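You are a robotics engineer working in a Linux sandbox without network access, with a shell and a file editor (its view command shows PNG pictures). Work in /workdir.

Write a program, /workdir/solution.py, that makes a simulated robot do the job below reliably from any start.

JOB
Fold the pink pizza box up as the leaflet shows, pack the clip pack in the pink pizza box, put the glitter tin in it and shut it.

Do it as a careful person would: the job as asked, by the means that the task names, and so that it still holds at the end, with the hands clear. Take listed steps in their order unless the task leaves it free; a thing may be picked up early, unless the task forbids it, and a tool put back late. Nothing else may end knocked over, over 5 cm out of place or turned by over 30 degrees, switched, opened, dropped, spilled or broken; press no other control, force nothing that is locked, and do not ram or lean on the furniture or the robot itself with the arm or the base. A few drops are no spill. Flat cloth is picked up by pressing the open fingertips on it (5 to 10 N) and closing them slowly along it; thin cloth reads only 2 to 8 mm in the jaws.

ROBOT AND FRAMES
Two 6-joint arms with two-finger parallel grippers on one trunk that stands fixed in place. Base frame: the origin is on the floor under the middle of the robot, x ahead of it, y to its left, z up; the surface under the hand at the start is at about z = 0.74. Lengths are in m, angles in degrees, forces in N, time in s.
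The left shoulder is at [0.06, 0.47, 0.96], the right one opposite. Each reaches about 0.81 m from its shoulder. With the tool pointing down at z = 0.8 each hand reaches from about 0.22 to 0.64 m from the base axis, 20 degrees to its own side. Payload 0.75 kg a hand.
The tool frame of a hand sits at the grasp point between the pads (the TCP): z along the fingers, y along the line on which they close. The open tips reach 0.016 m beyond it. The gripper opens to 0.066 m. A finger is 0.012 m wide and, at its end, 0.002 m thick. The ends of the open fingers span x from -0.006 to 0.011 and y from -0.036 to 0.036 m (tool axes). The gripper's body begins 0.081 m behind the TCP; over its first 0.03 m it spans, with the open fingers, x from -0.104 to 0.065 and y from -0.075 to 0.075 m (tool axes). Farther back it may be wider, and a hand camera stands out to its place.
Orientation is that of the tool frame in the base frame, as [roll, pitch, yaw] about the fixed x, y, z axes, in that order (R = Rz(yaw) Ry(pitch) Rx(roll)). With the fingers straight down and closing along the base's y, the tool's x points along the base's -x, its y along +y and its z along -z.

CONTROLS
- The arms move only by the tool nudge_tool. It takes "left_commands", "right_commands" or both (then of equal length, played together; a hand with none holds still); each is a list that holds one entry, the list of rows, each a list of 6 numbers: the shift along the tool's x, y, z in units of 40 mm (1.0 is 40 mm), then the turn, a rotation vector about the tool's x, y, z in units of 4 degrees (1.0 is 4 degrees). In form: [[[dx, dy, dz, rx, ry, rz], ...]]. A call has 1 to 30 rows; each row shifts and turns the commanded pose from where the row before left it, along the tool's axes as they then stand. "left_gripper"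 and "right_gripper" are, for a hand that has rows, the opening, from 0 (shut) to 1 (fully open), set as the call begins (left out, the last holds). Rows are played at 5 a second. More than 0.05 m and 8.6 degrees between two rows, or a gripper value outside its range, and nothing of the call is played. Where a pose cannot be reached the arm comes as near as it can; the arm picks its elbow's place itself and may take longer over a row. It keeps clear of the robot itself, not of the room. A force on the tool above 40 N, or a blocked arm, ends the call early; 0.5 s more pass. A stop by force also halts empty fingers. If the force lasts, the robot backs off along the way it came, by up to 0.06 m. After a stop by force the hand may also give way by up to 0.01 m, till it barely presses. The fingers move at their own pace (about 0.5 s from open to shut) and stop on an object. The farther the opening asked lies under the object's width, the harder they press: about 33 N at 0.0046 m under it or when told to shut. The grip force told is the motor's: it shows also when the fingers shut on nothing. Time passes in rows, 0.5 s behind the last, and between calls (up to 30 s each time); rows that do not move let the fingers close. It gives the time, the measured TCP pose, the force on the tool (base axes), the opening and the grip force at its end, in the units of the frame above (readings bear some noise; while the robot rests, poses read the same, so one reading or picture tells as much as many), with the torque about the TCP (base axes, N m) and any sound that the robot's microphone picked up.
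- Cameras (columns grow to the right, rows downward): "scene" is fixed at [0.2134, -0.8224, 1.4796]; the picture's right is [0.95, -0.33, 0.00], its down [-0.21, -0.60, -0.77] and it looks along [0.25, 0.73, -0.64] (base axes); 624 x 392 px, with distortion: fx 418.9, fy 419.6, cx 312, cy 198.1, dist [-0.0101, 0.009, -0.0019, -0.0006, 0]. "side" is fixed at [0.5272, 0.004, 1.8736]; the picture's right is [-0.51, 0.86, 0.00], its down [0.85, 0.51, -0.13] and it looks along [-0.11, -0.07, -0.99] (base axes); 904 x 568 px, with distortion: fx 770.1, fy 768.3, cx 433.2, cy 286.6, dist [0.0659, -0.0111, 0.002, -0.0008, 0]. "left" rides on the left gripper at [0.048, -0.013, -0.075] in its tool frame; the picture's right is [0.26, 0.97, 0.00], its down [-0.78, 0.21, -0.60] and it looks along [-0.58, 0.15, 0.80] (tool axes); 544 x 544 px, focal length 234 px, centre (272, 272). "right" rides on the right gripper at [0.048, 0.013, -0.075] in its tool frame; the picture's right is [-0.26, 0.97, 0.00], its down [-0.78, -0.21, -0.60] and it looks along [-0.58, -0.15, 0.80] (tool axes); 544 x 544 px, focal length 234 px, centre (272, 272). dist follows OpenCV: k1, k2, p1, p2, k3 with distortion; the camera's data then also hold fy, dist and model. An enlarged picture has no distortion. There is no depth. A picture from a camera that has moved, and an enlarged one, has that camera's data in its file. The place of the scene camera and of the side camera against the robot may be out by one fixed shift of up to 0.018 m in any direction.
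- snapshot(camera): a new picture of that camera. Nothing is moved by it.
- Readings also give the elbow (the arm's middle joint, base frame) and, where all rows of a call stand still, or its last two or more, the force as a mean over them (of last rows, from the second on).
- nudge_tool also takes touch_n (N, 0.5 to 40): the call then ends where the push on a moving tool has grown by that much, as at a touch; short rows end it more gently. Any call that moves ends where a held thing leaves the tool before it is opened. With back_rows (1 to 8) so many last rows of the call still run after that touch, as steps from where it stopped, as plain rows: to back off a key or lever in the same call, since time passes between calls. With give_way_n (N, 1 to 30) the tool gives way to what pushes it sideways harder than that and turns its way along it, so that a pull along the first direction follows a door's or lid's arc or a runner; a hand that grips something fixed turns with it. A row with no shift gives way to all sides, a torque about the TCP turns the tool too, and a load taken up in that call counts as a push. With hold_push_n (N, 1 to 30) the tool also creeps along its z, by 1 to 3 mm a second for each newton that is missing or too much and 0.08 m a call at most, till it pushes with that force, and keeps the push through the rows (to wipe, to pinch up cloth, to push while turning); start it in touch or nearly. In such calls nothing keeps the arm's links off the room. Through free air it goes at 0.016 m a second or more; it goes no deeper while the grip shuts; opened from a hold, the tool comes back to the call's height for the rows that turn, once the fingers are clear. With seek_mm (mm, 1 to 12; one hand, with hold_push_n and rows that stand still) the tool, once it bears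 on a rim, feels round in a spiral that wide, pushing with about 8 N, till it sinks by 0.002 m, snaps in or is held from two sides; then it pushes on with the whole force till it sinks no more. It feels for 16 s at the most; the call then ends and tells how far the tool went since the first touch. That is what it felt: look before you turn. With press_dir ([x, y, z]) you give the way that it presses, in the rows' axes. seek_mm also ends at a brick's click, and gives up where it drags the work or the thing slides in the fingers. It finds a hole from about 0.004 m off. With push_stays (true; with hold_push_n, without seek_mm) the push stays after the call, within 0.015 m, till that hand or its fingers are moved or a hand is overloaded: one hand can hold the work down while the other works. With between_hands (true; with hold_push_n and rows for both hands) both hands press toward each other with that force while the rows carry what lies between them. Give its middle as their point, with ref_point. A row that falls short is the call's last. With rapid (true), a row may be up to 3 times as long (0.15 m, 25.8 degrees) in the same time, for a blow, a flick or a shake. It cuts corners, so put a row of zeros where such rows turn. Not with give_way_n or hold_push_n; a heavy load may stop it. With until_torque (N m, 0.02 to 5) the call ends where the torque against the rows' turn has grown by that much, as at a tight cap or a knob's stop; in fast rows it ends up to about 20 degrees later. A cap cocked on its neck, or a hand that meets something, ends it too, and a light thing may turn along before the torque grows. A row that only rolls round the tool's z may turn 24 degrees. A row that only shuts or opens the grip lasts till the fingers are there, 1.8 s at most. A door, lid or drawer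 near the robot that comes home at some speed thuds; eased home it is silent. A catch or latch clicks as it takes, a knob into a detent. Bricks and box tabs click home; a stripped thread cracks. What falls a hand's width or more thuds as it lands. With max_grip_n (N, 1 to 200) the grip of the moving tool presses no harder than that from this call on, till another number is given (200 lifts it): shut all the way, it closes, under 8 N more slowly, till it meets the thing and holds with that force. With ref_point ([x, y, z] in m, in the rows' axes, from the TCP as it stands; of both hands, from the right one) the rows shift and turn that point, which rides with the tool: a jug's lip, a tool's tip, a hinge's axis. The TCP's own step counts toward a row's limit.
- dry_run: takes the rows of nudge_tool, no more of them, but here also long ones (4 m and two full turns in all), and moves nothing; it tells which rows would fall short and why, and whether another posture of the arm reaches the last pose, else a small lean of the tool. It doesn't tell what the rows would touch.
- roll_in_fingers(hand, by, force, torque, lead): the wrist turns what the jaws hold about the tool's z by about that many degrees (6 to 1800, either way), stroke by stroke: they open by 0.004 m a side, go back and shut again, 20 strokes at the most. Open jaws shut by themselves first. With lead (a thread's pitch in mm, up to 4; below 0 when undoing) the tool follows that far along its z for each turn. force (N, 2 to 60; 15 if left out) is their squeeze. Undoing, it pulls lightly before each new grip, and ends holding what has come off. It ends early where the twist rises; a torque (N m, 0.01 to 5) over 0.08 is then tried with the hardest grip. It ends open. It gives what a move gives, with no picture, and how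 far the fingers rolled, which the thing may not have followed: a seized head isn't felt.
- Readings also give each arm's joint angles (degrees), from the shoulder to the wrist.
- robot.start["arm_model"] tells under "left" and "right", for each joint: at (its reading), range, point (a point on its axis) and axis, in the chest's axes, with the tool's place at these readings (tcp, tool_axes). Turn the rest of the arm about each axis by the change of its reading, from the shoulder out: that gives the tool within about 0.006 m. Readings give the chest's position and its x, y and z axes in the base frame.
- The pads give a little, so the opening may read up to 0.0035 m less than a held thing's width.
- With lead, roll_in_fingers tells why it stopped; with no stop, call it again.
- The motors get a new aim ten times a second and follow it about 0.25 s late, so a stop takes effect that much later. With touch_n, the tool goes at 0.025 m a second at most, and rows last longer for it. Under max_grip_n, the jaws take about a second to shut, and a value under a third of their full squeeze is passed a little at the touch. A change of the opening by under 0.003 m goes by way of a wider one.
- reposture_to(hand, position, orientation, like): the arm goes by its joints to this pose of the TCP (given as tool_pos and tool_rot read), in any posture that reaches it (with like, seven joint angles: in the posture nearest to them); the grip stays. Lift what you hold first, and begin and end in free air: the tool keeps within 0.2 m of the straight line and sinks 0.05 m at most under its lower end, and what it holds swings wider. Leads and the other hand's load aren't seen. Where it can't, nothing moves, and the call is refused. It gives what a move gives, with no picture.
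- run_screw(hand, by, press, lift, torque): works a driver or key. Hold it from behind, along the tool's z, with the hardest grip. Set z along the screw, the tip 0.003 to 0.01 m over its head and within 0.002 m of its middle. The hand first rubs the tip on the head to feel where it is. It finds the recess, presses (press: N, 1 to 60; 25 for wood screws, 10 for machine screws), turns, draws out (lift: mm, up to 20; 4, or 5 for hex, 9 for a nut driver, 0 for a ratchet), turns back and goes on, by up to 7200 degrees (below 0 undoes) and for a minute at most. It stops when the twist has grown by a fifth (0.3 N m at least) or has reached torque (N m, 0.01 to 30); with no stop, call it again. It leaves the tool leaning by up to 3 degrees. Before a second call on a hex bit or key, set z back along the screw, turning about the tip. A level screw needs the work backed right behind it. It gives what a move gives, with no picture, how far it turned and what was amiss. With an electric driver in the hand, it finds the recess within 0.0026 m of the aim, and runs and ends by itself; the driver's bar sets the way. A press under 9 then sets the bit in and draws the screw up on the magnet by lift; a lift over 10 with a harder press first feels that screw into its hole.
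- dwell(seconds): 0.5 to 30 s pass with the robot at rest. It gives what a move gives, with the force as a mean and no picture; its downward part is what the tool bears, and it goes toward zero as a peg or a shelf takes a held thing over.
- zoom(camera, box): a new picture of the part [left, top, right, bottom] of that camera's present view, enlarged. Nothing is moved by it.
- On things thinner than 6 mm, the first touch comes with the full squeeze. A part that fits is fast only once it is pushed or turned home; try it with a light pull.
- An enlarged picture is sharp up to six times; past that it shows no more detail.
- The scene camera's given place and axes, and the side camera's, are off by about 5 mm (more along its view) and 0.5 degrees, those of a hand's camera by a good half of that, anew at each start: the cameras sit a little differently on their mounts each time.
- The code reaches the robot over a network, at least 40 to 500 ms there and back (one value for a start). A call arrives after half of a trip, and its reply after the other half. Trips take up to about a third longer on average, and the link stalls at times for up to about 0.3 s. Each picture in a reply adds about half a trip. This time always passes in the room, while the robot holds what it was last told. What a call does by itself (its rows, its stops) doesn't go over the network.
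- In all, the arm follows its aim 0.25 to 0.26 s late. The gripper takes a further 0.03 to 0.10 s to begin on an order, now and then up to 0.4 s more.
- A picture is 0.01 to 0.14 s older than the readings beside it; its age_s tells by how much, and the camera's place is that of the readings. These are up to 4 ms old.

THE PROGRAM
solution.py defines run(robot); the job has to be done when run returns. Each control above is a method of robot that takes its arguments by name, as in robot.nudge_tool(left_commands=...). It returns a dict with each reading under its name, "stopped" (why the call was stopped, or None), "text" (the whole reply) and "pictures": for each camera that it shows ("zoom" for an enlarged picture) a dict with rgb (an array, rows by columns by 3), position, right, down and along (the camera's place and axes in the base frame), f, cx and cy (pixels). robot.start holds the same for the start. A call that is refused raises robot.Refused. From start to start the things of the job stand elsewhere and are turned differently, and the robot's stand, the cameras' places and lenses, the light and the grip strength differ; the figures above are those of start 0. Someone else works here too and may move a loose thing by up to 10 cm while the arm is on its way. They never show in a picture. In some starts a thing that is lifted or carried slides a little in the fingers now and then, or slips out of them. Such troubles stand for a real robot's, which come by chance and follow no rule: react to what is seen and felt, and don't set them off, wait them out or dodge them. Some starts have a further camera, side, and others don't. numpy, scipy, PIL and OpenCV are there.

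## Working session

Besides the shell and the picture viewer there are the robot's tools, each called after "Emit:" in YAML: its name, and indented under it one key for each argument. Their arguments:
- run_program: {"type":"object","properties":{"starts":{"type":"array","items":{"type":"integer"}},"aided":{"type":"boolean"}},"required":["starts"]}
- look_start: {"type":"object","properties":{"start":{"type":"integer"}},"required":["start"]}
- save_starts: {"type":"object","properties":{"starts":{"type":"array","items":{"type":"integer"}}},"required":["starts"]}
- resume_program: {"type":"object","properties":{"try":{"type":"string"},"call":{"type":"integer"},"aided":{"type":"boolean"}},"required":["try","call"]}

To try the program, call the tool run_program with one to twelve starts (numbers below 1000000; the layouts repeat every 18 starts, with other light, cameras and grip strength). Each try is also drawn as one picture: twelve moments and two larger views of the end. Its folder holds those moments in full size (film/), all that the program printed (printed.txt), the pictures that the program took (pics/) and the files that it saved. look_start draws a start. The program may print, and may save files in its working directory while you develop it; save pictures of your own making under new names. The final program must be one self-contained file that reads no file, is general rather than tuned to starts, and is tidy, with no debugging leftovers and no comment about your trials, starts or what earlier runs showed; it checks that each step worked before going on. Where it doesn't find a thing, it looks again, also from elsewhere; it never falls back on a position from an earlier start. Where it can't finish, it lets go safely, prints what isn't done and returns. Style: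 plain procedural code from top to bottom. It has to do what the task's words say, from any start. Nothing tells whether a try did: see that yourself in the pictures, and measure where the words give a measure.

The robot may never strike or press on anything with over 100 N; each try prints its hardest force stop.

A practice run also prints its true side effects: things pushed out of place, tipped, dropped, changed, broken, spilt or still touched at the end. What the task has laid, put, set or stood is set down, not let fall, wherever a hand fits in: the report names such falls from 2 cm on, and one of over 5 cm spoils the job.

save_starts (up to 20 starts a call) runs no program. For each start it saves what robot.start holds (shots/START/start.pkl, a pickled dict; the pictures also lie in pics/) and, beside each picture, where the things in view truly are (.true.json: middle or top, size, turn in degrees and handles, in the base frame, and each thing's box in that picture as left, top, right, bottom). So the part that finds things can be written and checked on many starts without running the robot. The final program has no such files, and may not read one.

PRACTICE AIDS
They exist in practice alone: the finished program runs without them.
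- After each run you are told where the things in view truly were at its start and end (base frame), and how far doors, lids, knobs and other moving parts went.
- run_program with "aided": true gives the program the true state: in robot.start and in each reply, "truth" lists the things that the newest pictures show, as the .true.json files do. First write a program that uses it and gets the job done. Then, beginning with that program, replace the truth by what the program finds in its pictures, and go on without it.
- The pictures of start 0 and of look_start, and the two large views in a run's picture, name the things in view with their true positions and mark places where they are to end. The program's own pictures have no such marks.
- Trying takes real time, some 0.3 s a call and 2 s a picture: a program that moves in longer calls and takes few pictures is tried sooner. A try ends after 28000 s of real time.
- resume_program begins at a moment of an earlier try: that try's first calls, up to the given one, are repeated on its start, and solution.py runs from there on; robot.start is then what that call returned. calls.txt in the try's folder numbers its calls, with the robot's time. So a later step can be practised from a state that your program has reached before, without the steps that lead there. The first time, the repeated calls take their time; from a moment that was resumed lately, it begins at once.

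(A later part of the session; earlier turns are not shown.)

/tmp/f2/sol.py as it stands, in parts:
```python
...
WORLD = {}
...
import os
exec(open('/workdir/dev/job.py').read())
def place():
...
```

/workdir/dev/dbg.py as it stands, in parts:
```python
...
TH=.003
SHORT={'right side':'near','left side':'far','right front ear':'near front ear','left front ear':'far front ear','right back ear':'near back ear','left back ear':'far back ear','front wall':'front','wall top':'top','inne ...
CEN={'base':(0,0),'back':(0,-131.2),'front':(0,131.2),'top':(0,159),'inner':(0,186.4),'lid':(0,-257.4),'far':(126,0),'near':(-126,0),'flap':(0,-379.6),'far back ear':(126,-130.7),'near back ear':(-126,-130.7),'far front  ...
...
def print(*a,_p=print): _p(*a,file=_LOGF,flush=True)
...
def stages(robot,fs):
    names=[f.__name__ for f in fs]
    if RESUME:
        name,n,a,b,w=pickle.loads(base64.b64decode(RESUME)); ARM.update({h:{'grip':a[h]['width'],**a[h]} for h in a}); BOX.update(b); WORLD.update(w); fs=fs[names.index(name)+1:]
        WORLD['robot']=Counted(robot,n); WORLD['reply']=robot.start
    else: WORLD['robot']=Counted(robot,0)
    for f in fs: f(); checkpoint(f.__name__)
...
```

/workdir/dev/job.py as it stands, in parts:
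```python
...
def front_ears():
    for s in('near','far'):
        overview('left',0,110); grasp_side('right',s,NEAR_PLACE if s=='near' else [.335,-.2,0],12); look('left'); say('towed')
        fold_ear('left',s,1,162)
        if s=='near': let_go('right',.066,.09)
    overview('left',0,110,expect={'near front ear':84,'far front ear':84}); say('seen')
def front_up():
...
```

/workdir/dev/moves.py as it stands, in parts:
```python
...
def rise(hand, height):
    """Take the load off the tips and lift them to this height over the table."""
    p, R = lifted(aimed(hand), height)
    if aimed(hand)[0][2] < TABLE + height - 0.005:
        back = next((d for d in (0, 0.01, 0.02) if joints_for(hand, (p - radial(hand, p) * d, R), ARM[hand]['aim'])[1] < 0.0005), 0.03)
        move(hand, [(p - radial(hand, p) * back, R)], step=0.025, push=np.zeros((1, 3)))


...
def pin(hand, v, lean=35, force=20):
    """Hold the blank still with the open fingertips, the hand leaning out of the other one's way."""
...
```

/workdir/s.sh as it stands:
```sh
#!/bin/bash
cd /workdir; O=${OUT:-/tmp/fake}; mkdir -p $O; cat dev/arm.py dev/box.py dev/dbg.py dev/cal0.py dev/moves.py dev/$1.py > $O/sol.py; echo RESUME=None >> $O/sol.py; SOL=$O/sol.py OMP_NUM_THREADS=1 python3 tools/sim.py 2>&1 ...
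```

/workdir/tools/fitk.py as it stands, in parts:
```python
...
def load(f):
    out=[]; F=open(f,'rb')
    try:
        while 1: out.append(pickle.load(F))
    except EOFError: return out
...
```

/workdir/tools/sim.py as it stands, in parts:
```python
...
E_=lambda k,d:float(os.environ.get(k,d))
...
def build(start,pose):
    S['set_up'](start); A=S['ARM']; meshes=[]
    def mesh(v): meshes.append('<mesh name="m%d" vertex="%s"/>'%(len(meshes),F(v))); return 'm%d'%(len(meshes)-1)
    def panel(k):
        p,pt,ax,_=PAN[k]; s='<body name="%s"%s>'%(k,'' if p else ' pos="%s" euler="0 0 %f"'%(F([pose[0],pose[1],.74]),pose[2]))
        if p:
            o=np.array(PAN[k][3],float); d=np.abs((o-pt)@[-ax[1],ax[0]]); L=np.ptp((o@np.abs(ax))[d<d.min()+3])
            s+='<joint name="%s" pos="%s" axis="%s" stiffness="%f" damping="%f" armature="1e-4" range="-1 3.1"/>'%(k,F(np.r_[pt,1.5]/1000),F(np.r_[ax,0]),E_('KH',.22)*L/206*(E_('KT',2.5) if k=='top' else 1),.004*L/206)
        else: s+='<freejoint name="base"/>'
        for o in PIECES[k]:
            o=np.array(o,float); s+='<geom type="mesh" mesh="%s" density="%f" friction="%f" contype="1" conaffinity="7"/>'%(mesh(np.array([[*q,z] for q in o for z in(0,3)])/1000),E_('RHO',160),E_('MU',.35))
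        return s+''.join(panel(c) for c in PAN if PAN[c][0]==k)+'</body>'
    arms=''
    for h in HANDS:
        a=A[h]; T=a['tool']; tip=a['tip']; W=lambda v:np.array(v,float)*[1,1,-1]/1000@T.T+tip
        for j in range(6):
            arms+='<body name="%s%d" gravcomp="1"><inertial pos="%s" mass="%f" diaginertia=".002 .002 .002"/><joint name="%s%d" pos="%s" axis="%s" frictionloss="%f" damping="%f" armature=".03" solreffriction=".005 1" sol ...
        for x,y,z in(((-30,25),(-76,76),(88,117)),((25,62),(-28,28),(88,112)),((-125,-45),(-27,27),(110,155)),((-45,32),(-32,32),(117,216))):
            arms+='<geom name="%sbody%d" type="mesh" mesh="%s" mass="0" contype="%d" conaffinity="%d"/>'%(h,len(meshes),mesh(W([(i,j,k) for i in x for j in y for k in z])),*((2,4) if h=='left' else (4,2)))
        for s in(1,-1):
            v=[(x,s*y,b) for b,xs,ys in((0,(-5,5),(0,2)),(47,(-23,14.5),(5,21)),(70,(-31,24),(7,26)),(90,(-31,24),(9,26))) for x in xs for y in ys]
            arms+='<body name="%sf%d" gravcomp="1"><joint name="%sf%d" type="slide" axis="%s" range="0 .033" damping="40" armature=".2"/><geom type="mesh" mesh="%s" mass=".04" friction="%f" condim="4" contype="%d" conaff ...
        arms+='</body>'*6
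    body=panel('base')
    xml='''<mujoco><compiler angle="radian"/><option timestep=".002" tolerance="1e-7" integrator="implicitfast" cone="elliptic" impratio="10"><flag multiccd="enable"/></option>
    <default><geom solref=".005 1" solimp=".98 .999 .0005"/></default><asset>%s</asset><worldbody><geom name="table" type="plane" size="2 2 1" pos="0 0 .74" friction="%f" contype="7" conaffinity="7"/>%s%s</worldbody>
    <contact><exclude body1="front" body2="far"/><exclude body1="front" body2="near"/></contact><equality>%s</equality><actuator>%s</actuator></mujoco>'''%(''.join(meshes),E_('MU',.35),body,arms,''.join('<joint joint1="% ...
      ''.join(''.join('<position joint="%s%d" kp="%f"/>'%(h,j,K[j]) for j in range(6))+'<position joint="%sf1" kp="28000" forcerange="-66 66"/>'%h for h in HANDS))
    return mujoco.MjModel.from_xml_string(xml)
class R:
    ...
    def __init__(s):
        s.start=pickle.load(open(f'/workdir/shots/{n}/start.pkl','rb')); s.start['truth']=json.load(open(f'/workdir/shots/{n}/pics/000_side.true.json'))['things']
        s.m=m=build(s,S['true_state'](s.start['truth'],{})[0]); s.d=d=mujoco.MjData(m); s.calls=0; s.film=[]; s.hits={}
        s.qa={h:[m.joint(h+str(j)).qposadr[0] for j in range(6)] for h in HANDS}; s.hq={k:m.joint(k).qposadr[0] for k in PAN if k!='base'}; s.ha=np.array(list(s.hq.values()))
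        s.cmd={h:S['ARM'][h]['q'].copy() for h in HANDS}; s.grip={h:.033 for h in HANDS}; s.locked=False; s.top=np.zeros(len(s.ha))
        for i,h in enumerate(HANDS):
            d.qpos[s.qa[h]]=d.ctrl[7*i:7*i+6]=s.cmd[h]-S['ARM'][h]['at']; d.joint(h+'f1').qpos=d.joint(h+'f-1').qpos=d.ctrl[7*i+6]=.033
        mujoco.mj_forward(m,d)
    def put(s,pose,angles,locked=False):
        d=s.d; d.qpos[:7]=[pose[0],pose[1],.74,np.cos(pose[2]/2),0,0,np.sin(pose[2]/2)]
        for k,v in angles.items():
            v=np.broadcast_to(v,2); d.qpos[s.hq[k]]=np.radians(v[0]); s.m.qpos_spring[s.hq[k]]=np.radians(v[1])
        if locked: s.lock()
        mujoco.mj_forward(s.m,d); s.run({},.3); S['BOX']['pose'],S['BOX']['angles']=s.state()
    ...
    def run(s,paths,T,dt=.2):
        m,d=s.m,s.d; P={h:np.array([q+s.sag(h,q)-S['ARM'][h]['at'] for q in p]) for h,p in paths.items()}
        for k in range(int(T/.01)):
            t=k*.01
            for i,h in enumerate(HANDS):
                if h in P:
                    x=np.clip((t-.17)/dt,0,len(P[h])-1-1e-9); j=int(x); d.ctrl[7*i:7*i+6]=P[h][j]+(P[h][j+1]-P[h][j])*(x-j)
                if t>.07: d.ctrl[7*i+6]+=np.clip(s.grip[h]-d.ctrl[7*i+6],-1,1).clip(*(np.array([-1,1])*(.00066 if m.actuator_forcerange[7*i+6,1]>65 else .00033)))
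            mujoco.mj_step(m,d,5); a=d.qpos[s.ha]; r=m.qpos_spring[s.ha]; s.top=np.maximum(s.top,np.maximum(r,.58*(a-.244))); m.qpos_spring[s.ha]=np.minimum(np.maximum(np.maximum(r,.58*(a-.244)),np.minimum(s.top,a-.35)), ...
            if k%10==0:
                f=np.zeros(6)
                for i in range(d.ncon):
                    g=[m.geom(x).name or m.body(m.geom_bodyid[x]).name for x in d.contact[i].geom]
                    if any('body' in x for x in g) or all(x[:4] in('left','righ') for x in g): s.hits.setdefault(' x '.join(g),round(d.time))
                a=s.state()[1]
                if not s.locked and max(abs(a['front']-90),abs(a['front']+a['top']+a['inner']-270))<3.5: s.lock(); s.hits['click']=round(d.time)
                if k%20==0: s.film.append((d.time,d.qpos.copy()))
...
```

```bash
cd /workdir; cat dev/arm.py
```

```text
import numpy as np
import cv2
from scipy.spatial.transform import Rotation

HANDS = ('left', 'right')
SIDE = {'left': 1, 'right': -1}
JOINTS = [0, 1, 3, 4, 5, 6]
DEADBAND = np.radians([0.10, 0.07, 0.38, 0.14, 0.17, 0.15])
STIFFNESS = np.array([80.0, 240.0, 260.0, 65.0, 110.0, 30.0])
TIP = np.array([0.0025, 0.0, 0.016])
EX, EY, EZ = np.eye(3)
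ARM = {}
WORLD = {}


class GiveUp(Exception):
    pass


def turn(vector):
    return cv2.Rodrigues(np.asarray(vector, float))[0]


def turn_of(matrix):
    return Rotation.from_matrix(matrix).as_rotvec()


def about(axis, degrees):
    return turn(np.asarray(axis, float) * np.radians(degrees))


def unit(vector):
    vector = np.asarray(vector, float)
    return vector / np.linalg.norm(vector)


def cross(a, b):
    return np.stack([a[..., 1] * b[..., 2] - a[..., 2] * b[..., 1],
                     a[..., 2] * b[..., 0] - a[..., 0] * b[..., 2],
                     a[..., 0] * b[..., 1] - a[..., 1] * b[..., 0]], -1)


def chain(hand, q):
    """Pose of the fingertips, and axis and point of each joint, at joint angles q."""
    arm = ARM[hand]
    R, t, axes, points = np.eye(3), np.zeros(3), [], []
    for axis, point, angle in zip(arm['axes'], arm['points'], q - arm['at']):
        axes.append(R @ axis)
        points.append(R @ point + t)
        step = turn(axis * angle)
        t = t + R @ (point - step @ point)
        R = R @ step
    return R @ arm['tip'] + t, R @ arm['tool'], np.array(axes), np.array(points)


def solve_joints(hand, pose, seed):
    """Joint angles for a fingertip pose, and by how much they miss it."""
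    q = seed.copy()
    for _ in range(40):
        p, R, axes, points = chain(hand, q)
        miss = np.r_[pose[0] - p, 0.3 * turn_of(pose[1] @ R.T)]
        if np.abs(miss).max() < 2e-6:
            break
        J = np.vstack([cross(axes, p - points).T, 0.3 * axes.T])
        step = np.linalg.solve(J.T @ J + 1e-6 * np.eye(6), J.T @ miss)
        q = np.clip(q + step * min(1, 0.3 / (np.abs(step).max() + 1e-12)), *ARM[hand]['limits'])
    return q, np.abs(miss).max()


def take_readings(reply):
    WORLD['reply'] = reply
    for hand in HANDS:
        R = Rotation.from_euler('xyz', reply[hand + '_tool_rot'], degrees=True).as_matrix()
        read = np.radians(np.array(reply[hand + '_joint angles'])[JOINTS])
        fine, _ = solve_joints(hand, (np.array(reply[hand + '_tool_pos']) + R @ TIP, R), read)
        ARM[hand]['q'] = fine if np.abs(fine - read).max() < 0.004 else read
        ARM[hand]['width'] = reply[hand + '_gripper_width']
        ARM[hand]['force'] = np.array(reply.get(hand + '_mean force', reply[hand + '_force']))


def set_up(robot):
    WORLD['robot'] = robot
    chest = np.array(robot.start['chest position'])
    for hand in HANDS:
        model = robot.start['arm_model'][hand]
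        axes = np.array(model['axis'])[JOINTS]
        tool = Rotation.from_matrix(np.array(model['tool_axes']).T).as_matrix()
        limits = np.radians(np.array(model['range'])[JOINTS].T + [[4], [-4]])
        limits[0, 2] = np.radians(24)
        ARM[hand] = {'at': np.radians(np.array(model['at'])[JOINTS]), 'tool': tool, 'limits': limits,
                     'axes': axes / np.linalg.norm(axes, axis=1)[:, None],
                     'points': np.array(model['point'])[JOINTS] + chest,
                     'tip': np.array(model['tcp']) + chest + tool @ TIP,
                     'offset': np.zeros(6), 'mount': np.zeros(6), 'foot': np.zeros(6), 'lean': np.zeros(6),
                     'bias': np.zeros(6), 'push': np.zeros(3), 'grip': 0.066}
    take_readings(robot.start)
    for hand in HANDS:
        ARM[hand]['aim'] = ARM[hand]['q'].copy()
        ARM[hand]['sent'] = ARM[hand]['q'].copy()


def true_pose(hand, q=None):
    """Calibrated fingertip pose at joint readings q (the present ones if left out)."""
    arm = ARM[hand]
    p, R = chain(hand, (arm['q'] if q is None else q) + arm['offset'])[:2]
    F, foot = turn(arm['foot'][3:]), arm['points'][1]
    return F @ (p - foot) + foot + arm['foot'][:3], F @ R


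def joints_for(hand, pose, seed):
    """Joint readings at which the fingertips truly have this pose, and the miss."""
    arm = ARM[hand]
    F, foot = turn(arm['foot'][3:]), arm['points'][1]
    q, miss = solve_joints(hand, (F.T @ (pose[0] - arm['foot'][:3] - foot) + foot, F.T @ pose[1]), seed + arm['offset'])
    return q - arm['offset'], miss


def aimed(hand):
    return true_pose(hand, ARM[hand]['aim'])


def jump(hand, q):
    """Go to q by the joints; this also fixes the robot's commanded pose to a known one."""
    p, R = chain(hand, q)[:2]
    like = np.insert(np.degrees(q), 2, 0.0)
    reply = WORLD['robot'].reposture_to(hand=hand, position=list(map(float, p - R @ TIP)), like=list(map(float, like)),
                                        orientation=list(map(float, Rotation.from_matrix(R).as_euler('xyz', degrees=True))))
    take_readings(reply)
    ARM[hand].update(aim=q.copy(), sent=q.copy(), lean=np.zeros(6), bias=np.zeros(6), push=np.zeros(3))


def order_for(hand, q, push):
    """The joint command that brings the arm to q, against its sag and friction, and makes the tips push."""
    arm = ARM[hand]
    p, _, axes, points = chain(hand, q)
    masses = ((0.8, (points[1] + points[2]) / 2, 2), (0.7, (points[2] + points[4]) / 2, 3),
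              (0.9, 0.65 * points[4] + 0.35 * p, 3))
    weight = np.zeros(6)
    for mass, centre, joints in masses:
        weight[1:joints] += cross(axes, centre - points)[1:joints, 2] * mass * -9.8
    load = cross(axes, p - points) @ push
    band = DEADBAND + np.radians([0, 0.095 * abs(weight[1] + 0.5 * load[1]), 0, 0, 0, 0])
    arm['lean'] = np.clip(arm['lean'] + 6 * (q - arm['aim']) / band, -1, 1)
    arm['aim'] = q
    band[1:3] /= 1 + (push[2] / 16) ** 4
    return q + arm['lean'] * band - np.radians(0.13) * weight + load / STIFFNESS + arm['bias']


def row_between(hand, q, q2):
    (p, R), (p2, R2) = chain(hand, q)[:2], chain(hand, q2)[:2]
    shift = R.T @ (p2 - R2 @ TIP - p + R @ TIP)
    return list(map(float, np.r_[shift / 0.04, np.degrees(turn_of(R.T @ R2)) / 4]))


def play(paths, grip=None, rest=0, push=None, **options):
    """Play joint paths, one row for each entry; push gives the force that the tips exert at the end."""
    count = max(len(path) for path in paths.values()) + rest
    sent = {}
    for hand, path in paths.items():
        arm, sent[hand] = ARM[hand], []
        forces = np.array((push or {}).get(hand, arm['push']), float)
        if forces.ndim == 1:
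            forces = np.linspace(arm['push'], forces, len(path) + 1)[1:]
        for k in range(count):
            sent[hand].append(order_for(hand, path[min(k, len(path) - 1)], forces[min(k, len(forces) - 1)]))
        arm['push'] = forces[-1]
    rows = {hand: [] for hand in paths}
    for k in range(count):
        steps = {hand: row_between(hand, ARM[hand]['sent'], sent[hand][k]) for hand in paths}
        parts = int(1 + max(max(np.linalg.norm(row[:3]) / 1.15, np.linalg.norm(row[3:]) / 2.14) for row in steps.values()))
        for hand in paths:
            marks = np.linspace(ARM[hand]['sent'], sent[hand][k], parts + 1)
            rows[hand] += [row_between(hand, a, b) for a, b in zip(marks, marks[1:])]
            ARM[hand]['sent'] = sent[hand][k]
    for first in range(0, max(map(len, rows.values())), 30):
        call = dict(options)
        for hand in paths:
            call[hand + '_commands'] = [rows[hand][first:first + 30]]
            if grip and hand in grip and abs(np.clip(grip[hand], 0, 0.066) - ARM[hand]['grip']) > 0.0032:
                ARM[hand]['grip'] = float(np.clip(grip[hand], 0, 0.066))
                call[hand + '_gripper'] = ARM[hand]['grip'] / 0.066
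        reply = WORLD['robot'].nudge_tool(**call)
        take_readings(reply)
        odd = [line for line in reply['text'].split('\n') if 'out of reach' in line]
        if reply['stopped'] or odd:
            print('CUT', reply['stopped'], odd)
            for hand in paths:
                ARM[hand].update(aim=ARM[hand]['q'].copy(), lean=np.zeros(6), push=np.zeros(3))
                ARM[hand]['sent'] = order_for(hand, ARM[hand]['aim'], np.zeros(3))
            return False
    return True


def line(hand, poses, step=0.02, twist=6.0, start=None):
    """Joint path along straight lines through fingertip poses."""
    q = ARM[hand]['aim'] if start is None else start
    p, R = true_pose(hand, q)
    path = []
    for p2, R2 in poses:
        spin = turn_of(R2 @ R.T)
        count = int(max(1, np.ceil(np.linalg.norm(p2 - p) / step - 1e-3), np.ceil(np.degrees(np.linalg.norm(spin)) / twist - 1e-3)))
        for k in range(1, count + 1):
            q, miss = joints_for(hand, (p + (p2 - p) * k / count, turn(spin * k / count) @ R), q)
            if miss > 0.015:
                raise GiveUp('the %s hand cannot reach the box' % hand)
            path.append(q)
        p, R = p2, R2
    return path


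def sweep(hand, goal, start=None):
    """Joint path straight in the joints to the joint angles goal."""
    start = ARM[hand]['aim'] if start is None else start
    marks = [chain(hand, start + (goal - start) * k / 8)[:2] for k in range(9)]
    count = max(max(np.linalg.norm(b[0] - a[0]) / 0.025, np.degrees(np.linalg.norm(turn_of(b[1] @ a[1].T))) / 6.0)
                for a, b in zip(marks, marks[1:]))
    count = int(max(1, np.ceil(8 * count)))
    return [start + (goal - start) * k / count for k in range(1, count + 1)]


def posture(hand, pose):
    """Joint angles for a pose with the elbow up and the wrist not flipped."""
    arm = ARM[hand]
    way = pose[0] - arm['points'][1]
    best = None
    for roll in (0, -100, 100):
        seed = np.radians([-SIDE[hand] * np.degrees(np.arctan2(way[1], way[0])), 25, 85, 0, 55, roll])
        q, miss = joints_for(hand, pose, seed)
        if miss < 0.001 and abs(q[3]) < np.radians(110):
            return q
    return best


def ease(hand, poses):
    """How well the arm gets through these poses: 1 when far from a stretched elbow or straight wrist, under 0 not at all."""
    q, worst = posture(hand, poses[0]), 1.0
    if q is None:
        return -9.0
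    for pose in poses:
        before = q
        q, miss = joints_for(hand, pose, q)
        if miss > 0.001 or q[4] * before[4] < 0:
            return -5.0
        angles = np.degrees(q)
        worst = min(worst, (abs(angles[4]) - 4) / 14, (angles[2] - 24) / 12, (168 - max(abs(angles[3]), abs(angles[5]))) / 15)
    return worst


def tool_axes(pointing, camera_side):
    """Tool orientation from the way the fingers point and the side on which the camera sits."""
    z = unit(pointing)
    x = unit(camera_side - z * (z @ camera_side))
    return np.column_stack([x, np.cross(z, x), z])


def radial(hand, point):
    return unit((np.asarray(point) - ARM[hand]['points'][1]) * [1, 1, 0])


def leaning(hand, point, tilt, roll=0.0, skew=0.0):
    """Orientation with the fingers down, tilted away from the shoulder and rolled about themselves."""
    out = about(EZ, skew) @ radial(hand, point)
    R = tool_axes(out * np.sin(np.radians(tilt)) - EZ * np.cos(np.radians(tilt)), -out)
    return R @ about(EZ, roll)


def move(hand, poses, step=0.02, twist=6.0, grip=None, rest=0, push=None, **options):
    return play({hand: line(hand, poses, step, twist)}, None if grip is None else {hand: grip}, rest,
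                None if push is None else {hand: push}, **options)


def trim(hand):
    """After a move in free air, take what the joints missed into the next commands."""
    arm = ARM[hand]
    arm['bias'] = arm['bias'] + 0.6 * np.clip(arm['aim'] - arm['q'], -0.02, 0.02) * (np.abs(arm['lean']) > 0.9)
```

```bash
cd /workdir; for s in 2 5 6 17; do echo "=== $s"; sed -n '/CP front_ears/,$p' runs/031_start$s/log.txt | cut -c1-220; done
```

```text
=== 2
CP front_ears 173
lifted  t256 r 94,-35,76 e-1,-1,-3 F3,1,-2 w1.8 far=88 B332,-201,0 z27 tilt11 
under   t258 l 42,204,12 e2,4,-3 F-3,5,2 w0.1  B333,-204,0 z27 tilt11 
set     t261 r 104,-36,30 e0,-2,-2 F-1,-1,16 w1.8 far=90 front=10 inner=4.9 top=5.6 B334,-203,0 
raised  t263 l 41,111,85 e1,2,-4 F-1,4,2 w0.1 ffe=89 front=84 inner=6.1 top=7.1 B334,-203,0 
seen    t282 far=85 ffe=86 front=39 inner=1.3 top=1.3 B334,-106,0 
CP front_up 194
r5      t288 l 2,109,68 e2,3,-1 F-2,5,5 w49.7 ffe=98 front=91 inner=13 nfe=98 top=17 B334,-106,0 
r       t289 l 2,100,61 e2,0,1 F-1,3,7 w50.1 nfe=99 top=33 B334,-106,0 
r       t290 l 2,96,56 e2,-2,3 F-1,2,6 w50.7 nfe=98 top=48 B334,-106,0 
r       t292 l 2,94,47 e2,-2,1 F-1,1,5 w46.2 ffe=95 front=88 nfe=95 top=74 B334,-106,0 
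r       t293 l 2,93,37 e2,-1,1 F-1,4,7 w40.1 far=90 ffe=92 near=91 nfe=93 top=97 B334,-106,0 
r       t295 l 0,94,26 e0,-1,-1 F-1,3,6 w31.6 ffe=90 inner=45 nfe=90 B334,-106,0 
shut    t297 l -0,99,24 e-0,-3,-1 F5,-7,-2 w18.5 inner=63 top=96 B334,-106,0 
down    t298 l 0,99,24 e0,-3,-1 F4,-8,6 w18.4  B334,-106,1 
seen    t311 far=85 ffe=86 front=50 inner=36 near=85 nfe=89 nw=1.4 top=55 B316,-72,-9 
=== 5
CP front_ears 173
lifted  t273 r 89,-33,75 e-1,-1,-3 F3,1,-1 w1.6 far=89 B333,-201,0 z26 tilt10 
under   t275 l 44,206,11 e4,6,-4 F-3,7,2 w0.0  B336,-206,0 z25 tilt11 
set     t277 r 101,-34,32 e1,-2,-0 F1,-0,16 w1.6 front=12 inner=5.1 top=5.9 B337,-204,1 
raised  t280 l 42,112,85 e2,3,-5 F-2,6,1 w0.0 front=85 top=7.1 B337,-204,1 
seen    t289 front=40 inner=1.3 top=1.3 B333,-105,1 
CP front_up 186
r5      t296 l 15,109,65 e0,2,-4 F-3,6,5 w49.9 ffe=95 front=91 inner=13 nfe=92 top=22 B333,-105,1 
r       t297 l 16,101,58 e1,1,-2 F-2,3,6 w50.5 ffe=97 nfe=94 top=38 B333,-105,1 
r       t298 l 15,98,54 e0,-0,0 F-2,2,6 w50.4 nfe=97 top=52 B333,-105,1 
r       t299 l 15,95,47 e0,-1,1 F-0,3,6 w45.8 ffe=95 near=86 nfe=98 top=73 B333,-105,1 
r       t301 l 16,94,37 e1,-0,1 F-2,5,9 w40.0 ffe=90 inner=16 near=91 nfe=95 top=96 B333,-105,1 
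r       t302 l 16,94,28 e1,-1,2 F-4,6,9 w31.6 inner=39 nfe=93 top=98 B333,-105,1 
shut    t304 l 16,100,25 e1,-2,0 F5,-5,-0 w18.2 front=89 inner=63 nfe=90 top=96 B333,-105,1 
down    t306 l 16,100,25 e1,-2,0 F3,-6,6 w17.7 inner=66 top=94 B333,-105,1 
seen    t321 ffe=88 front=51 inner=39 near=83 nfe=88 top=54 B315,-109,-6 
=== 6
CP front_ears 182
lifted  t268 r 92,-34,77 e-1,-0,-1 F3,2,-3 w2.1 far=88 B332,-200,0 z28 tilt11 
under   t270 l 42,205,12 e2,5,-3 F-2,4,2 w0.3  B334,-204,0 z27 tilt11 
set     t272 r 102,-35,31 e1,-2,-1 F-3,-2,18 w2.1 far=90 front=11 inner=5.4 top=6.2 B335,-203,1 
raised  t274 l 42,111,85 e2,2,-5 F-2,4,2 w0.3 ffe=89 front=84 top=7.3 B335,-203,1 
seen    t293 far=85 ffe=88 front=39 inner=1.3 top=1.3 B335,-104,0 
CP front_up 203
r5      t299 l 1,108,66 e1,1,-2 F-2,5,5 w50.2 ffe=106 front=92 inner=13 nfe=101 top=17 B335,-104,0 
r       t300 l 1,99,59 e1,-1,-0 F-2,4,7 w50.4 top=33 B335,-104,0 
r       t302 l 1,97,55 e1,-2,2 F-1,2,7 w50.4 top=46 B335,-104,0 
r       t303 l 2,93,49 e2,-3,3 F-1,4,9 w45.6 ffe=102 inner=22 nfe=99 top=59 B335,-104,0 
r       t304 l 2,91,40 e2,-3,4 F-2,5,10 w39.9 ffe=96 inner=49 near=86 nfe=97 top=61 B335,-104,0 
r       t306 l -0,93,25 e-0,-2,-2 F-0,3,5 w31.6 far=89 ffe=91 front=89 near=89 nfe=91 top=92 B335,-104,0 
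shut    t307 l 0,99,23 e0,-3,-2 F4,-6,0 w18.3 ffe=90 inner=63 nfe=90 top=96 B335,-104,0 
down    t309 l -0,99,23 e-0,-3,-2 F6,-11,4 w17.3 inner=67 top=94 B335,-103,0 
seen    t322 far=85 ffe=88 front=51 inner=39 near=84 top=52 B331,-101,0 
=== 17
CP front_ears 165
lifted  t229 r 92,-36,76 e-1,-1,-2 F3,1,-2 w2.0 far=88 B332,-200,0 z27 tilt11 
under   t231 l 42,204,11 e2,4,-4 F-2,4,0 w0.1  B334,-204,0 z27 tilt11 
set     t233 r 102,-37,31 e-0,-2,-1 F-1,-1,17 w2.0 front=11 inner=5.4 top=6.2 B334,-201,0 
raised  t235 l 41,111,86 e1,2,-3 F-2,5,2 w0.1 ffe=89 front=84 B334,-201,0 
seen    t252 far=83 ffe=86 front=39 inner=1.3 top=1.2 B336,-104,0 
CP front_up 186
r5      t258 l 1,107,67 e1,1,-2 F-1,4,5 w49.9 ffe=96 front=91 inner=13 nfe=102 top=21 B336,-104,0 
r       t259 l 1,99,60 e1,-0,-0 F-1,3,7 w50.4 nfe=104 top=37 B336,-104,0 
r       t260 l 1,96,55 e1,-2,1 F-2,2,8 w50.6 ffe=98 top=51 B336,-104,0 
r       t262 l 1,94,48 e1,-2,2 F-2,4,8 w45.4 far=86 inner=16 nfe=99 top=69 B336,-104,0 
r       t263 l 2,93,36 e2,-1,-0 F-0,4,6 w39.9 far=89 ffe=94 inner=28 near=89 nfe=94 top=90 B336,-104,0 
r       t264 l 2,94,28 e2,-1,1 F-1,4,8 w31.9 ffe=90 front=88 inner=43 nfe=90 top=98 B336,-104,0 
shut    t266 l 2,99,25 e2,-3,0 F5,-6,-2 w18.3 inner=64 top=96 B336,-104,0 
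down    t267 l 0,100,25 e0,-2,0 F5,-8,2 w18.2  B335,-104,1 
seen    t279 ffe=86 front=51 inner=37 near=86 nfe=89 top=54 B329,-106,0 
```

```bash
cd /workdir; for s in 1 15; do echo "=== $s"; head -24 runs/031_start$s/log.txt | cut -c1-200; done; echo == 0; tail -12 runs/031_start0/log.txt | cut -c1-200; for s in 2 5 6 17; do echo "=== $s"; grep -A3 -E "^grip5[3-9]" runs/031_start$s/log.txt | grep -B0 -A1 -E "^grip56" | cut -c1-160 | head -12; done
```

```text
=== 1
left off [ 0.5  0.6 -0.3 -2.6  0.1 -1.4] mount [-2.9 -0.5 -0.4] [-0.   0.1  0.1] foot [-0.2 -2.3  0.3] [ 0.2 -0.2 -0. ] chi 0.70
right off [-0.3  0.2 -0.3  1.   0.7 -0.1] mount [-2.4  1.1 -1.5] [-0.1 -0.1 -0. ] foot [ 1.4 -1.6 -0.5] [ 0.  0. -0.] chi 0.59
CP begin 26
SEEN    t47 r 98,-65,55 e-3,-5,-5 F-2,-3,0 w66.0  B287,-104,-12 
grip56  t52 r 121,-61,-0 e-2,-1,-3 F3,3,22 w56.9  B287,-104,-12 
a38 r33 w55 t55 r 114,-62,13 e-2,-2,-6 F4,5,15 w38.7  B287,-104,-12 
SEEN    t59 r 126,-60,53 e-1,0,-1 F0,-0,-2 w65.7  B287,-104,-12 
grip56  t63 r 125,-60,-0 e3,-0,-3 F6,5,18 w55.5  B287,-104,-12 
a38 r33 w55 t66 r 119,-62,12 e3,-2,-6 F7,5,15 w38.1  B286,-104,-12 
SEEN    t70 r 130,-58,53 e-1,-1,-1 F0,0,-2 w65.9  B284,-104,-13 
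grip56  t74 r 121,-61,-0 e-1,-1,-4 F1,0,24 w58.4  B284,-104,-13 
a38 r33 w55 t76 r 117,-61,13 e-1,-1,-7 F3,2,16 w39.0  B284,-104,-13 
SEEN    t80 r 128,-60,52 e0,0,-2 F-1,-1,-2 w66.0  B284,-104,-13 
grip56  t84 r 131,-59,-0 e8,1,-2 F8,6,17 w55.0  B284,-104,-13 
a39 r33 w55 t87 r 119,-64,12 e3,-4,-6 F7,4,14 w38.5  B284,-104,-13 
SEEN    t90 r 131,-59,51 e0,-1,-3 F-0,1,-2 w65.9  B281,-104,-13 
grip56  t94 r 121,-62,-0 e-1,-2,-4 F0,0,25 w56.9  B281,-104,-13 
a38 r33 w55 t97 r 114,-61,12 e-3,-1,-6 F-0,2,18 w38.8  B281,-104,-13 
SEEN    t101 r 127,-61,53 e-0,-1,-1 F-0,1,-2 w65.6  B281,-104,-13 
grip56  t105 r 127,-60,-0 e4,-0,-3 F5,5,18 w57.1  B281,-104,-13 
a38 r33 w55 t108 r 119,-62,12 e2,-2,-7 F7,7,12 w38.1  B281,-104,-13 
SEEN    t112 r 131,-59,52 e-0,-1,-2 F-1,0,-2 w65.9  B278,-104,-14 
grip56  t116 r 132,-61,0 e10,-1,-1 F7,4,18 w53.0  B278,-104,-14 
a38 r33 w55 t119 r 123,-65,12 e8,-5,-5 F8,4,15 w38.1  B277,-104,-14 
=== 15
left off [-0.2  0.3 -0.2  0.3 -0.7  0.8] mount [ 0.4  1.3 -0.5] [-0.2  0.2 -0. ] foot [-3.2 -1.5  0.3] [ 0.1 -0.2  0. ] chi 0.64
right off [-0.1 -0.   0.2  0.  -2.8 -3.3] mount [-2.1  2.7  0.6] [-0.2 -0.1 -0.1] foot [-8.4  3.5  1.9] [-0. -0. -0.] chi 0.74
CP begin 26
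SEEN    t57 r 97,-64,53 e-4,-5,-7 F-4,-3,0 w66.1  B417,-99,-13 
grip56  t62 r 122,-60,3 e-1,-0,-0 F-0,-1,31 w57.4  B417,-99,-13 
a38 r33 w55 t66 r 122,-60,19 e5,-0,-0 F8,6,20 w46.0 far=36 B417,-99,-13 
SEEN    t70 r 130,-59,51 e0,-0,-3 F-4,-4,1 w66.3 far=15 B415,-99,-13 
grip58  t76 r 118,-60,3 e-2,0,0 F-1,0,22 w58.4  B415,-99,-13 
a64 r40 w53 t78 r 113,-60,21 e2,0,0 F3,2,18 w46.8 far=62 B414,-99,-14 
SEEN    t82 r 126,-61,51 e-0,-2,-3 F-3,-4,1 w66.1 far=30 B413,-99,-14 
grip58  t87 r 114,-61,3 e-1,-1,0 F-2,-2,21 w55.4  B413,-99,-14 
a85 r40 w47 t90 r 109,-62,18 e6,-2,0 F5,3,19 w36.9 far=83 B412,-99,-14 
CUT stopped in row 2 (right hand): the held thing left the tool; the commanded pose is now the measured one []
CUT stopped in row 1 (right hand): the held thing left the tool; the commanded pose is now the measured one []
SEEN    t96 r 125,-60,51 e1,-3,-3 F-3,-4,1 w66.1 far=59 B410,-99,-15 
grip58  t102 r 97,-61,4 e-1,-1,1 F-1,-1,20 w52.5  B411,-99,-15 
a101 r40 w49 t104 r 86,-60,18 e1,-0,-1 F-1,-1,22 w36.7 far=112 B413,-98,-15 
a129 r40 w26 t105 r 82,-61,13 e5,-1,2 F3,2,21 w18.0 far=137 fbe=-2.7 ffe=-2.7 B413,-98,-15 
a157 r40 w14 t107 r 85,-61,14 e12,-1,7 F7,3,30 w9.2 far=142 fbe=-9.6 ffe=-9.5 B413,-98,-15 
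SEEN    t112 r 106,-64,51 e2,-4,-3 F-2,-4,0 w65.9 far=79 fbe=0.7 ffe=0.7 B408,-98,-15 
grip58  t117 r 79,-61,3 e-3,-1,0 F-2,-3,22 w51.8 far=81 B409,-98,-15 
a114 r40 w51 t119 r 69,-60,18 e-1,-0,-1 F-4,-4,25 w38.7 far=128 B411,-98,-15 
a143 r40 w30 t121 r 70,-60,16 e8,-0,4 F3,2,24 w22.7 far=143 fbe=-11.5 ffe=-11.4 B411,-98,-15 
a172 r40 w9 t123 r 72,-60,18 e18,-0,12 F9,5,26 w13.6 far=146 fbe=-20.9 ffe=-20.7 B411,-98,-15 
== 0
CP begin 26
SEEN    t60 r -107,-61,55 e-5,-3,-5 F-3,-1,0 w66.3  B439,-92,24 
grip56  t66 r -122,-61,4 e1,-1,1 F-3,-1,24 w55.3  B439,-92,24 
a38 r33 w55 t68 r -118,-60,19 e-2,-0,1 F-8,-1,28 w48.5 near=38 B439,-92,24 
SEEN    t73 r -133,-58,53 e-0,0,-1 F3,1,-2 w66.1 near=16 B443,-90,25 
grip58  t79 r -120,-61,4 e-0,-1,1 F-6,-2,26 w53.5  B443,-90,25 
a65 r40 w53 t81 r -114,-60,21 e-5,0,2 F-15,-3,28 w44.1 near=62 B443,-90,25 
SEEN    t86 r -129,-59,52 e-0,-0,-2 F3,1,-1 w66.1 near=32 B446,-88,26 
grip58  t92 r -113,-60,4 e1,-0,1 F-2,-1,22 w54.1  B446,-88,26 
a88 r40 w46 t94 r -99,-60,17 e2,0,-0 F-2,-0,23 w34.2 near=97 B446,-88,26 
a115 r40 w25 t96 r -92,-60,11 e1,0,0 F0,0,20 w13.3 near=121 B446,-88,26 
a142 r40 w10 t98 r -92,-60,10 e-10,-1,-9 F-16,-3,17 w2.2 near=134 B447,-88,26 
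=== 2
grip56  t53 r 122,-61,0 e-0,-1,-3 F3,3,24 w57.1  B368,-98,-3 
a38 r33 w55 t56 r 121,-61,16 e4,-1,-3 F11,6,16 w45.6 far=36 B367,-98,-3 
--
grip56  t136 r -123,-62,2 e-0,-2,-2 F1,0,17 w54.0  B405,-189,-5 
a38 r33 w55 t140 r -121,-62,16 e-5,-2,-2 F-7,-3,25 w46.3 near=37 B405,-189,-5 
=== 5
grip56  t57 r 122,-60,0 e-1,-0,-3 F4,2,24 w56.0  B358,-106,5 
a38 r33 w55 t59 r 115,-60,13 e-2,-0,-5 F6,5,17 w39.6 far=10 B358,-106,5 
--
grip56  t146 r -123,-63,1 e-1,-3,-2 F-2,-3,21 w56.4  B406,-186,-5 
a38 r33 w55 t149 r -121,-63,16 e-4,-3,-2 F-6,-6,23 w48.0 near=38 B406,-186,-5 
=== 6
grip56  t54 r 123,-61,4 e0,-1,1 F5,1,27 w60.5  B311,-75,23 
a38 r33 w55 t56 r 118,-61,18 e-1,-1,-2 F-2,0,29 w46.1 far=13 B311,-75,23 
--
grip56  t136 r -122,-61,3 e0,-1,0 F-2,-3,24 w54.0  B409,-188,-4 
a38 r33 w55 t138 r -120,-61,19 e-4,-1,1 F-8,-6,29 w47.0 near=37 B409,-188,-4 
=== 17
grip56  t50 r 122,-61,2 e-0,-1,-1 F3,1,28 w57.5  B391,-77,-1 
a38 r33 w55 t52 r 121,-61,17 e4,-1,-2 F11,7,17 w46.0 far=36 B391,-77,-1 
--
grip56  t118 r -123,-62,2 e-0,-2,-1 F-0,-1,19 w53.7  B405,-187,-5 
a38 r33 w55 t120 r -121,-62,17 e-5,-2,-1 F-7,-4,25 w46.3 near=37 B405,-187,-5 
```

```bash
cd /workdir
cat > dev/s6.py <<'E'
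import os
exec(open('/workdir/dev/job.py').read())
def place():
    s=float(os.environ.get('SIDE',84)); e=float(os.environ.get('EAR',86))
    WORLD['robot'].r.put([.335,-.105,0],{'far':s,'near':s,'far front ear':e,'near front ear':e,'far back ear':-2,'near back ear':-2,'front':39,'top':1.3,'inner':1.3})
    pin('right',-45,45)
def run(robot): stages(robot,[begin,place,front_roll])
E
for k in 1 1.4; do KT=$k VAR=1 OUT=/tmp/k$k ./s.sh s6 > /tmp/o$k.txt & done; wait; cat /tmp/o1.txt /tmp/o1.4.txt | cut -c1-140; nproc
```

```text
CP begin 2
CP place 5
easiest left roll_front 5 0.39 room 8 ease 0.83
r5      t16 l 1,108,65 e1,2,-3 F-7,13,5 w50.0 far=84 fbe=-2.0 ffe=87 front=73 inner=31 near=84 nbe=-2.0 nfe=87 top=38 B335,-104,0
r       t17 l 1,102,55 e1,2,-5 F-5,10,10 w50.0 front=72 inner=38 top=47 B335,-104,0
r       t18 l 1,100,49 e1,2,-4 F-7,14,6 w50.0 inner=44 top=53 B335,-104,0
r       t19 l 1,97,43 e1,1,-3 F-7,15,7 w45.3 far=87 ffe=88 front=76 inner=50 near=87 nfe=88 top=60 B335,-104,0
r       t20 l 0,93,34 e0,-1,-2 F-8,17,7 w39.7 far=89 front=84 inner=56 near=89 top=69 B335,-104,0
r       t22 l 0,94,26 e0,-1,-0 F-11,24,8 w31.3 ffe=90 front=88 inner=66 nfe=90 top=79 B335,-104,0
shut    t24 l 0,104,25 e0,2,0 F9,-14,-3 w8.6 front=89 inner=91 top=90 B335,-105,0
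down    t25 l 0,104,25 e0,2,-0 F6,-11,7 w8.4  B335,-105,0
seen    t37  B334,-104,-0
CP front_roll 25
 sim t=37 calls=23 real 10s {'click': 22}
 end front=89 top=89 inner=90 far=90 ffe=90 fbe=-2 near=90 nfe=90 nbe=-2
CP begin 2
CP place 5
easiest left roll_front 5 0.39 room 8 ease 0.83
r5      t16 l 1,108,66 e1,1,-3 F-7,13,5 w50.0 far=84 fbe=-2.0 ffe=87 front=76 inner=39 near=84 nbe=-2.0 nfe=87 top=27 B335,-104,0
r       t17 l 1,102,56 e1,2,-4 F-5,10,10 w50.1 inner=48 top=35 B335,-104,0
r       t18 l 1,100,50 e1,1,-3 F-7,14,6 w50.0 inner=55 top=40 B335,-104,0
r       t19 l 1,96,44 e1,0,-2 F-7,15,7 w45.3 far=85 front=78 inner=63 near=85 top=47 B335,-104,0
r       t20 l 1,93,35 e1,-1,-1 F-8,17,7 w39.7 far=86 ffe=89 front=86 inner=69 near=86 nfe=89 top=55 B335,-104,0
r       t22 l 0,93,28 e0,-2,1 F-11,24,9 w31.3 far=87 ffe=91 front=89 inner=81 near=87 nfe=91 top=62 B335,-104,0
shut    t24 l 1,104,26 e1,2,1 F8,-13,-2 w8.6 far=90 ffe=90 inner=91 near=90 nfe=90 top=90 B335,-105,0
down    t25 l 1,104,26 e1,2,1 F6,-11,8 w8.4  B335,-105,0
seen    t37  B334,-105,-0
CP front_roll 25
 sim t=37 calls=23 real 10s {'click': 22}
 end front=89 top=89 inner=90 far=90 ffe=90 fbe=-2 near=90 nfe=90 nbe=-2
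2
```

```bash
cd /workdir
python3 - <<'E'
s=open('tools/sim.py').read()
s=s.replace("""E_('KH',.22)*L/206*(E_('KT',2.5) if k=='top' else 1),.004*L/206)""","""E_('KH',.4)*L/206,.004*L/206)""")
s=s.replace("""armature="1e-4" range""","""armature="1e-4" frictionloss=".004" range""")
s=s.replace("""a+E_('REV',.3))\n""","""a+E_('REV',.3))
            r=m.qpos_spring[s.ha]; m.jnt_stiffness[s.hj]=s.k0*.244/np.maximum(.244,np.abs(a-r) if E_('SAT',0) else np.maximum(np.abs(a-r),.244+r*.42/.58))\n""")
s=s.replace("""s.top=np.zeros(len(s.ha))""","""s.top=np.zeros(len(s.ha)); s.hj=[m.joint(k).id for k in s.hq]; s.k0=m.jnt_stiffness[s.hj].copy()""")
s=s.replace("""<contact><exclude body1="front" body2="far"/><exclude body1="front" body2="near"/></contact>""","")
open('tools/sim.py','w').write(s)
E
for k in 0 1; do SAT=$k MUF=1.2 VAR=1 OUT=/tmp/k$k ./s.sh s6 > /tmp/o$k.txt & done; wait; cat /tmp/o0.txt /tmp/o1.txt | cut -c1-140
```

```text
CP begin 2
CP place 5
easiest left roll_front 5 0.39 room 8 ease 0.83
r5      t16 l -0,106,68 e-0,-1,-0 F-7,13,7 w50.1 far=84 fbe=-2.0 ffe=92 front=91 inner=15 near=84 nbe=-2.0 nfe=92 top=22 B335,-104,0
r       t17 l -0,99,58 e-0,-1,-1 F-5,8,11 w50.1 front=87 top=45 B335,-104,0
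r       t18 l -1,98,51 e-1,-0,-2 F-7,13,6 w50.1 ffe=91 front=84 nfe=91 top=65 B335,-104,0
r       t19 l -1,96,43 e-1,-0,-3 F-7,14,6 w45.3 far=89 near=89 top=86 B335,-104,0
r       t20 l -1,93,34 e-1,-1,-2 F-8,16,6 w39.7 far=90 ffe=90 front=88 inner=28 near=90 nfe=90 top=94 B335,-104,0
r       t22 l -1,94,24 e-1,-1,-2 F-10,23,7 w31.1 inner=51 B335,-104,0
shut    t24 l -1,103,25 e-1,1,0 F8,-13,-2 w8.6 front=90 inner=91 top=90 B335,-105,-0
down    t25 l -1,104,25 e-1,2,0 F5,-11,8 w8.4  B335,-105,-0
seen    t37  B334,-105,-0
CP front_roll 25
 sim t=37 calls=23 real 10s {'click': 22}
 end front=89 top=89 inner=90 far=90 ffe=90 fbe=-2 near=90 nfe=90 nbe=-2
CP begin 2
CP place 5
easiest left roll_front 5 0.39 room 8 ease 0.83
r5      t16 l -0,106,68 e-0,-1,-0 F-7,13,7 w50.1 far=84 fbe=-2.0 ffe=92 front=90 inner=14 near=84 nbe=-2.0 nfe=92 top=23 B335,-105,0
r       t17 l -0,99,58 e-0,-0,-2 F-5,8,11 w50.1 ffe=89 front=86 nfe=89 top=48 B335,-105,0
r       t18 l -1,98,51 e-1,0,-3 F-7,13,6 w50.1 front=83 top=67 B335,-105,0
r       t19 l -0,96,43 e-0,-0,-2 F-7,14,7 w45.3 far=88 ffe=91 near=88 nfe=91 top=85 B335,-105,0
r       t20 l -1,93,34 e-1,-1,-2 F-8,16,6 w39.7 far=90 ffe=90 front=88 inner=30 near=90 nfe=90 top=92 B335,-105,0
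r       t22 l -1,94,24 e-1,-1,-2 F-10,23,7 w31.1 inner=52 B335,-104,0
shut    t24 l -0,103,25 e-0,1,-0 F7,-12,-3 w8.6 front=90 inner=91 top=90 B335,-105,-0
down    t25 l -0,104,25 e-0,2,-0 F5,-10,7 w8.4  B335,-105,-0
seen    t37  B334,-104,-0
CP front_roll 25
 sim t=37 calls=23 real 11s {'click': 22}
 end front=89 top=89 inner=90 far=90 ffe=90 fbe=-2 near=90 nfe=90 nbe=-2
```

```bash
cd /workdir; cat > tools/trace.py <<'E'
import sys,os,pickle,mujoco,numpy as np
O=os.environ.get('OUT','/tmp/fake'); m=mujoco.MjModel.from_binary_path(O+'/m.mjb'); f=pickle.load(open(O+'/film.pkl','rb'))
t0,t1=map(float,sys.argv[1:3])
for t,q in f:
    if t0<=t<=t1: print('%.1f'%t,' '.join('%s=%.0f'%(k,np.degrees(q[m.joint(k.replace('_',' ')).qposadr[0]])) for k in sys.argv[3:]),'w%.1f'%(2000*q[m.joint('leftf1').qposadr[0]]),'z%.1f'%(1000*q[2]-740))
E
OUT=/tmp/k0 python3 tools/trace.py 21.5 24 front top inner
for k in .6 1; do MU=$k MUF=1.2 VAR=1 OUT=/tmp/k$k ./s.sh s6 > /tmp/o$k.txt & done; wait; tail -n 9 /tmp/o.6.txt /tmp/o1.txt | cut -c1-140
```

```text
21.7 front=89 top=94 inner=51 w31.1 z-0.0
21.9 front=89 top=94 inner=51 w31.1 z-0.0
22.0 front=89 top=94 inner=51 w31.1 z-0.0
22.2 front=91 top=91 inner=62 w23.8 z-0.0
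22.4 front=89 top=72 inner=102 w11.8 z-0.0
22.6 front=90 top=90 inner=91 w8.6 z-0.0
22.8 front=90 top=90 inner=91 w8.6 z-0.0
23.0 front=90 top=90 inner=91 w8.6 z-0.0
23.2 front=90 top=90 inner=91 w8.6 z-0.0
23.4 front=90 top=90 inner=91 w8.6 z-0.0
23.6 front=90 top=90 inner=91 w8.6 z-0.0
23.7 front=90 top=90 inner=91 w8.4 z-0.0
23.9 front=90 top=90 inner=91 w8.4 z-0.0
==> /tmp/o.6.txt <==
r       t19 l -1,95,44 e-1,-1,-2 F-7,14,6 w45.3 far=88 ffe=94 near=88 nfe=94 top=84 B335,-104,0
r       t20 l -0,94,35 e-0,-0,-1 F-8,17,8 w39.6 far=91 front=86 inner=40 near=91 B335,-104,0
r       t22 l -1,94,24 e-1,-1,-3 F-10,23,6 w31.1 far=90 ffe=90 front=89 inner=51 near=90 nfe=90 top=94 B335,-104,0
shut    t24 l -1,103,25 e-1,1,0 F8,-13,-2 w8.6 front=90 inner=91 top=90 B335,-105,0
down    t25 l -1,104,25 e-1,2,0 F5,-11,8 w8.4  B335,-105,0
seen    t37  B334,-105,-0
CP front_roll 25
 sim t=37 calls=23 real 9s {'click': 23}
 end front=89 top=89 inner=90 far=90 ffe=90 fbe=-2 near=90 nfe=90 nbe=-2

==> /tmp/o1.txt <==
r       t19 l -0,94,45 e-0,-2,-0 F-7,13,7 w45.4 far=85 ffe=95 front=87 inner=32 near=85 nfe=95 B335,-104,0
r       t20 l -0,93,36 e-0,-1,0 F-8,17,9 w39.6 far=87 ffe=96 front=90 inner=66 near=87 nfe=96 top=56 B335,-104,0
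r       t22 l -1,94,24 e-1,-1,-3 F-10,23,7 w31.2 ffe=90 front=89 inner=77 nfe=90 top=70 B335,-104,0
shut    t24 l -1,104,24 e-1,2,-1 F7,-10,-3 w8.6 far=90 front=90 inner=91 near=90 top=90 B335,-104,-0
down    t25 l -1,104,24 e-1,2,-1 F5,-9,7 w8.4  B335,-104,-0
seen    t37  B335,-104,-0
CP front_roll 25
 sim t=37 calls=23 real 8s {'click': 22}
 end front=89 top=89 inner=90 far=90 ffe=90 fbe=-2 near=90 nfe=90 nbe=-2
```

```bash
cd /workdir; ls runs/031_start17/pics | tail -12; python3 - <<'E'
import json,glob
print(open('runs/031_start17/calls.txt').read()[-1500:])
E
```

```text
217_left.json
217_left.png
229_left.json
229_left.png
230_scene.json
230_scene.png
231_left.json
231_left.png
232_left.json
232_left.png
241_left.json
241_left.png
ol
145 193.1 s nudge_tool
146 194.3 s nudge_tool
147 195.3 s nudge_tool
148 196.2 s nudge_tool
149 198.5 s reposture_to
150 199.9 s nudge_tool
151 200.0 s snapshot
152 201.8 s reposture_to
153 203.2 s nudge_tool
154 204.8 s nudge_tool
155 206.5 s nudge_tool
156 207.4 s nudge_tool
157 207.5 s snapshot
158 215.3 s reposture_to
159 216.3 s nudge_tool
160 219.4 s nudge_tool
161 220.9 s nudge_tool
162 221.7 s nudge_tool
163 223.3 s reposture_to
164 224.8 s nudge_tool
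165 224.9 s snapshot
166 227.3 s reposture_to
167 228.7 s nudge_tool
168 230.6 s nudge_tool
169 232.0 s nudge_tool
170 232.8 s nudge_tool
171 235.1 s nudge_tool
172 236.8 s nudge_tool
173 238.7 s reposture_to
174 240.5 s nudge_tool
175 241.3 s nudge_tool
176 242.7 s nudge_tool
177 243.7 s nudge_tool
178 244.8 s nudge_tool
179 244.9 s snapshot
180 246.0 s nudge_tool
181 247.4 s reposture_to
182 249.0 s nudge_tool
183 249.8 s nudge_tool
184 251.0 s reposture_to
185 251.8 s nudge_tool
186 251.9 s snapshot
187 254.7 s reposture_to
188 255.9 s nudge_tool
189 258.2 s nudge_tool
190 259.2 s nudge_tool
191 260.2 s nudge_tool
192 261.5 s nudge_tool
193 262.7 s nudge_tool
194 264.2 s nudge_tool
195 265.8 s nudge_tool
196 267.1 s nudge_tool
197 267.2 s snapshot
198 267.3 s snapshot
199 267.5 s snapshot
200 267.7 s snapshot
201 269.4 s nudge_tool
202 270.4 s nudge_tool
203 272.4 s reposture_to
204 273.7 s nudge_tool
205 274.8 s nudge_tool
206 276.1 s nudge_tool
207 277.7 s reposture_to
208 279.1 s nudge_tool
209 279.2 s snapshot
```

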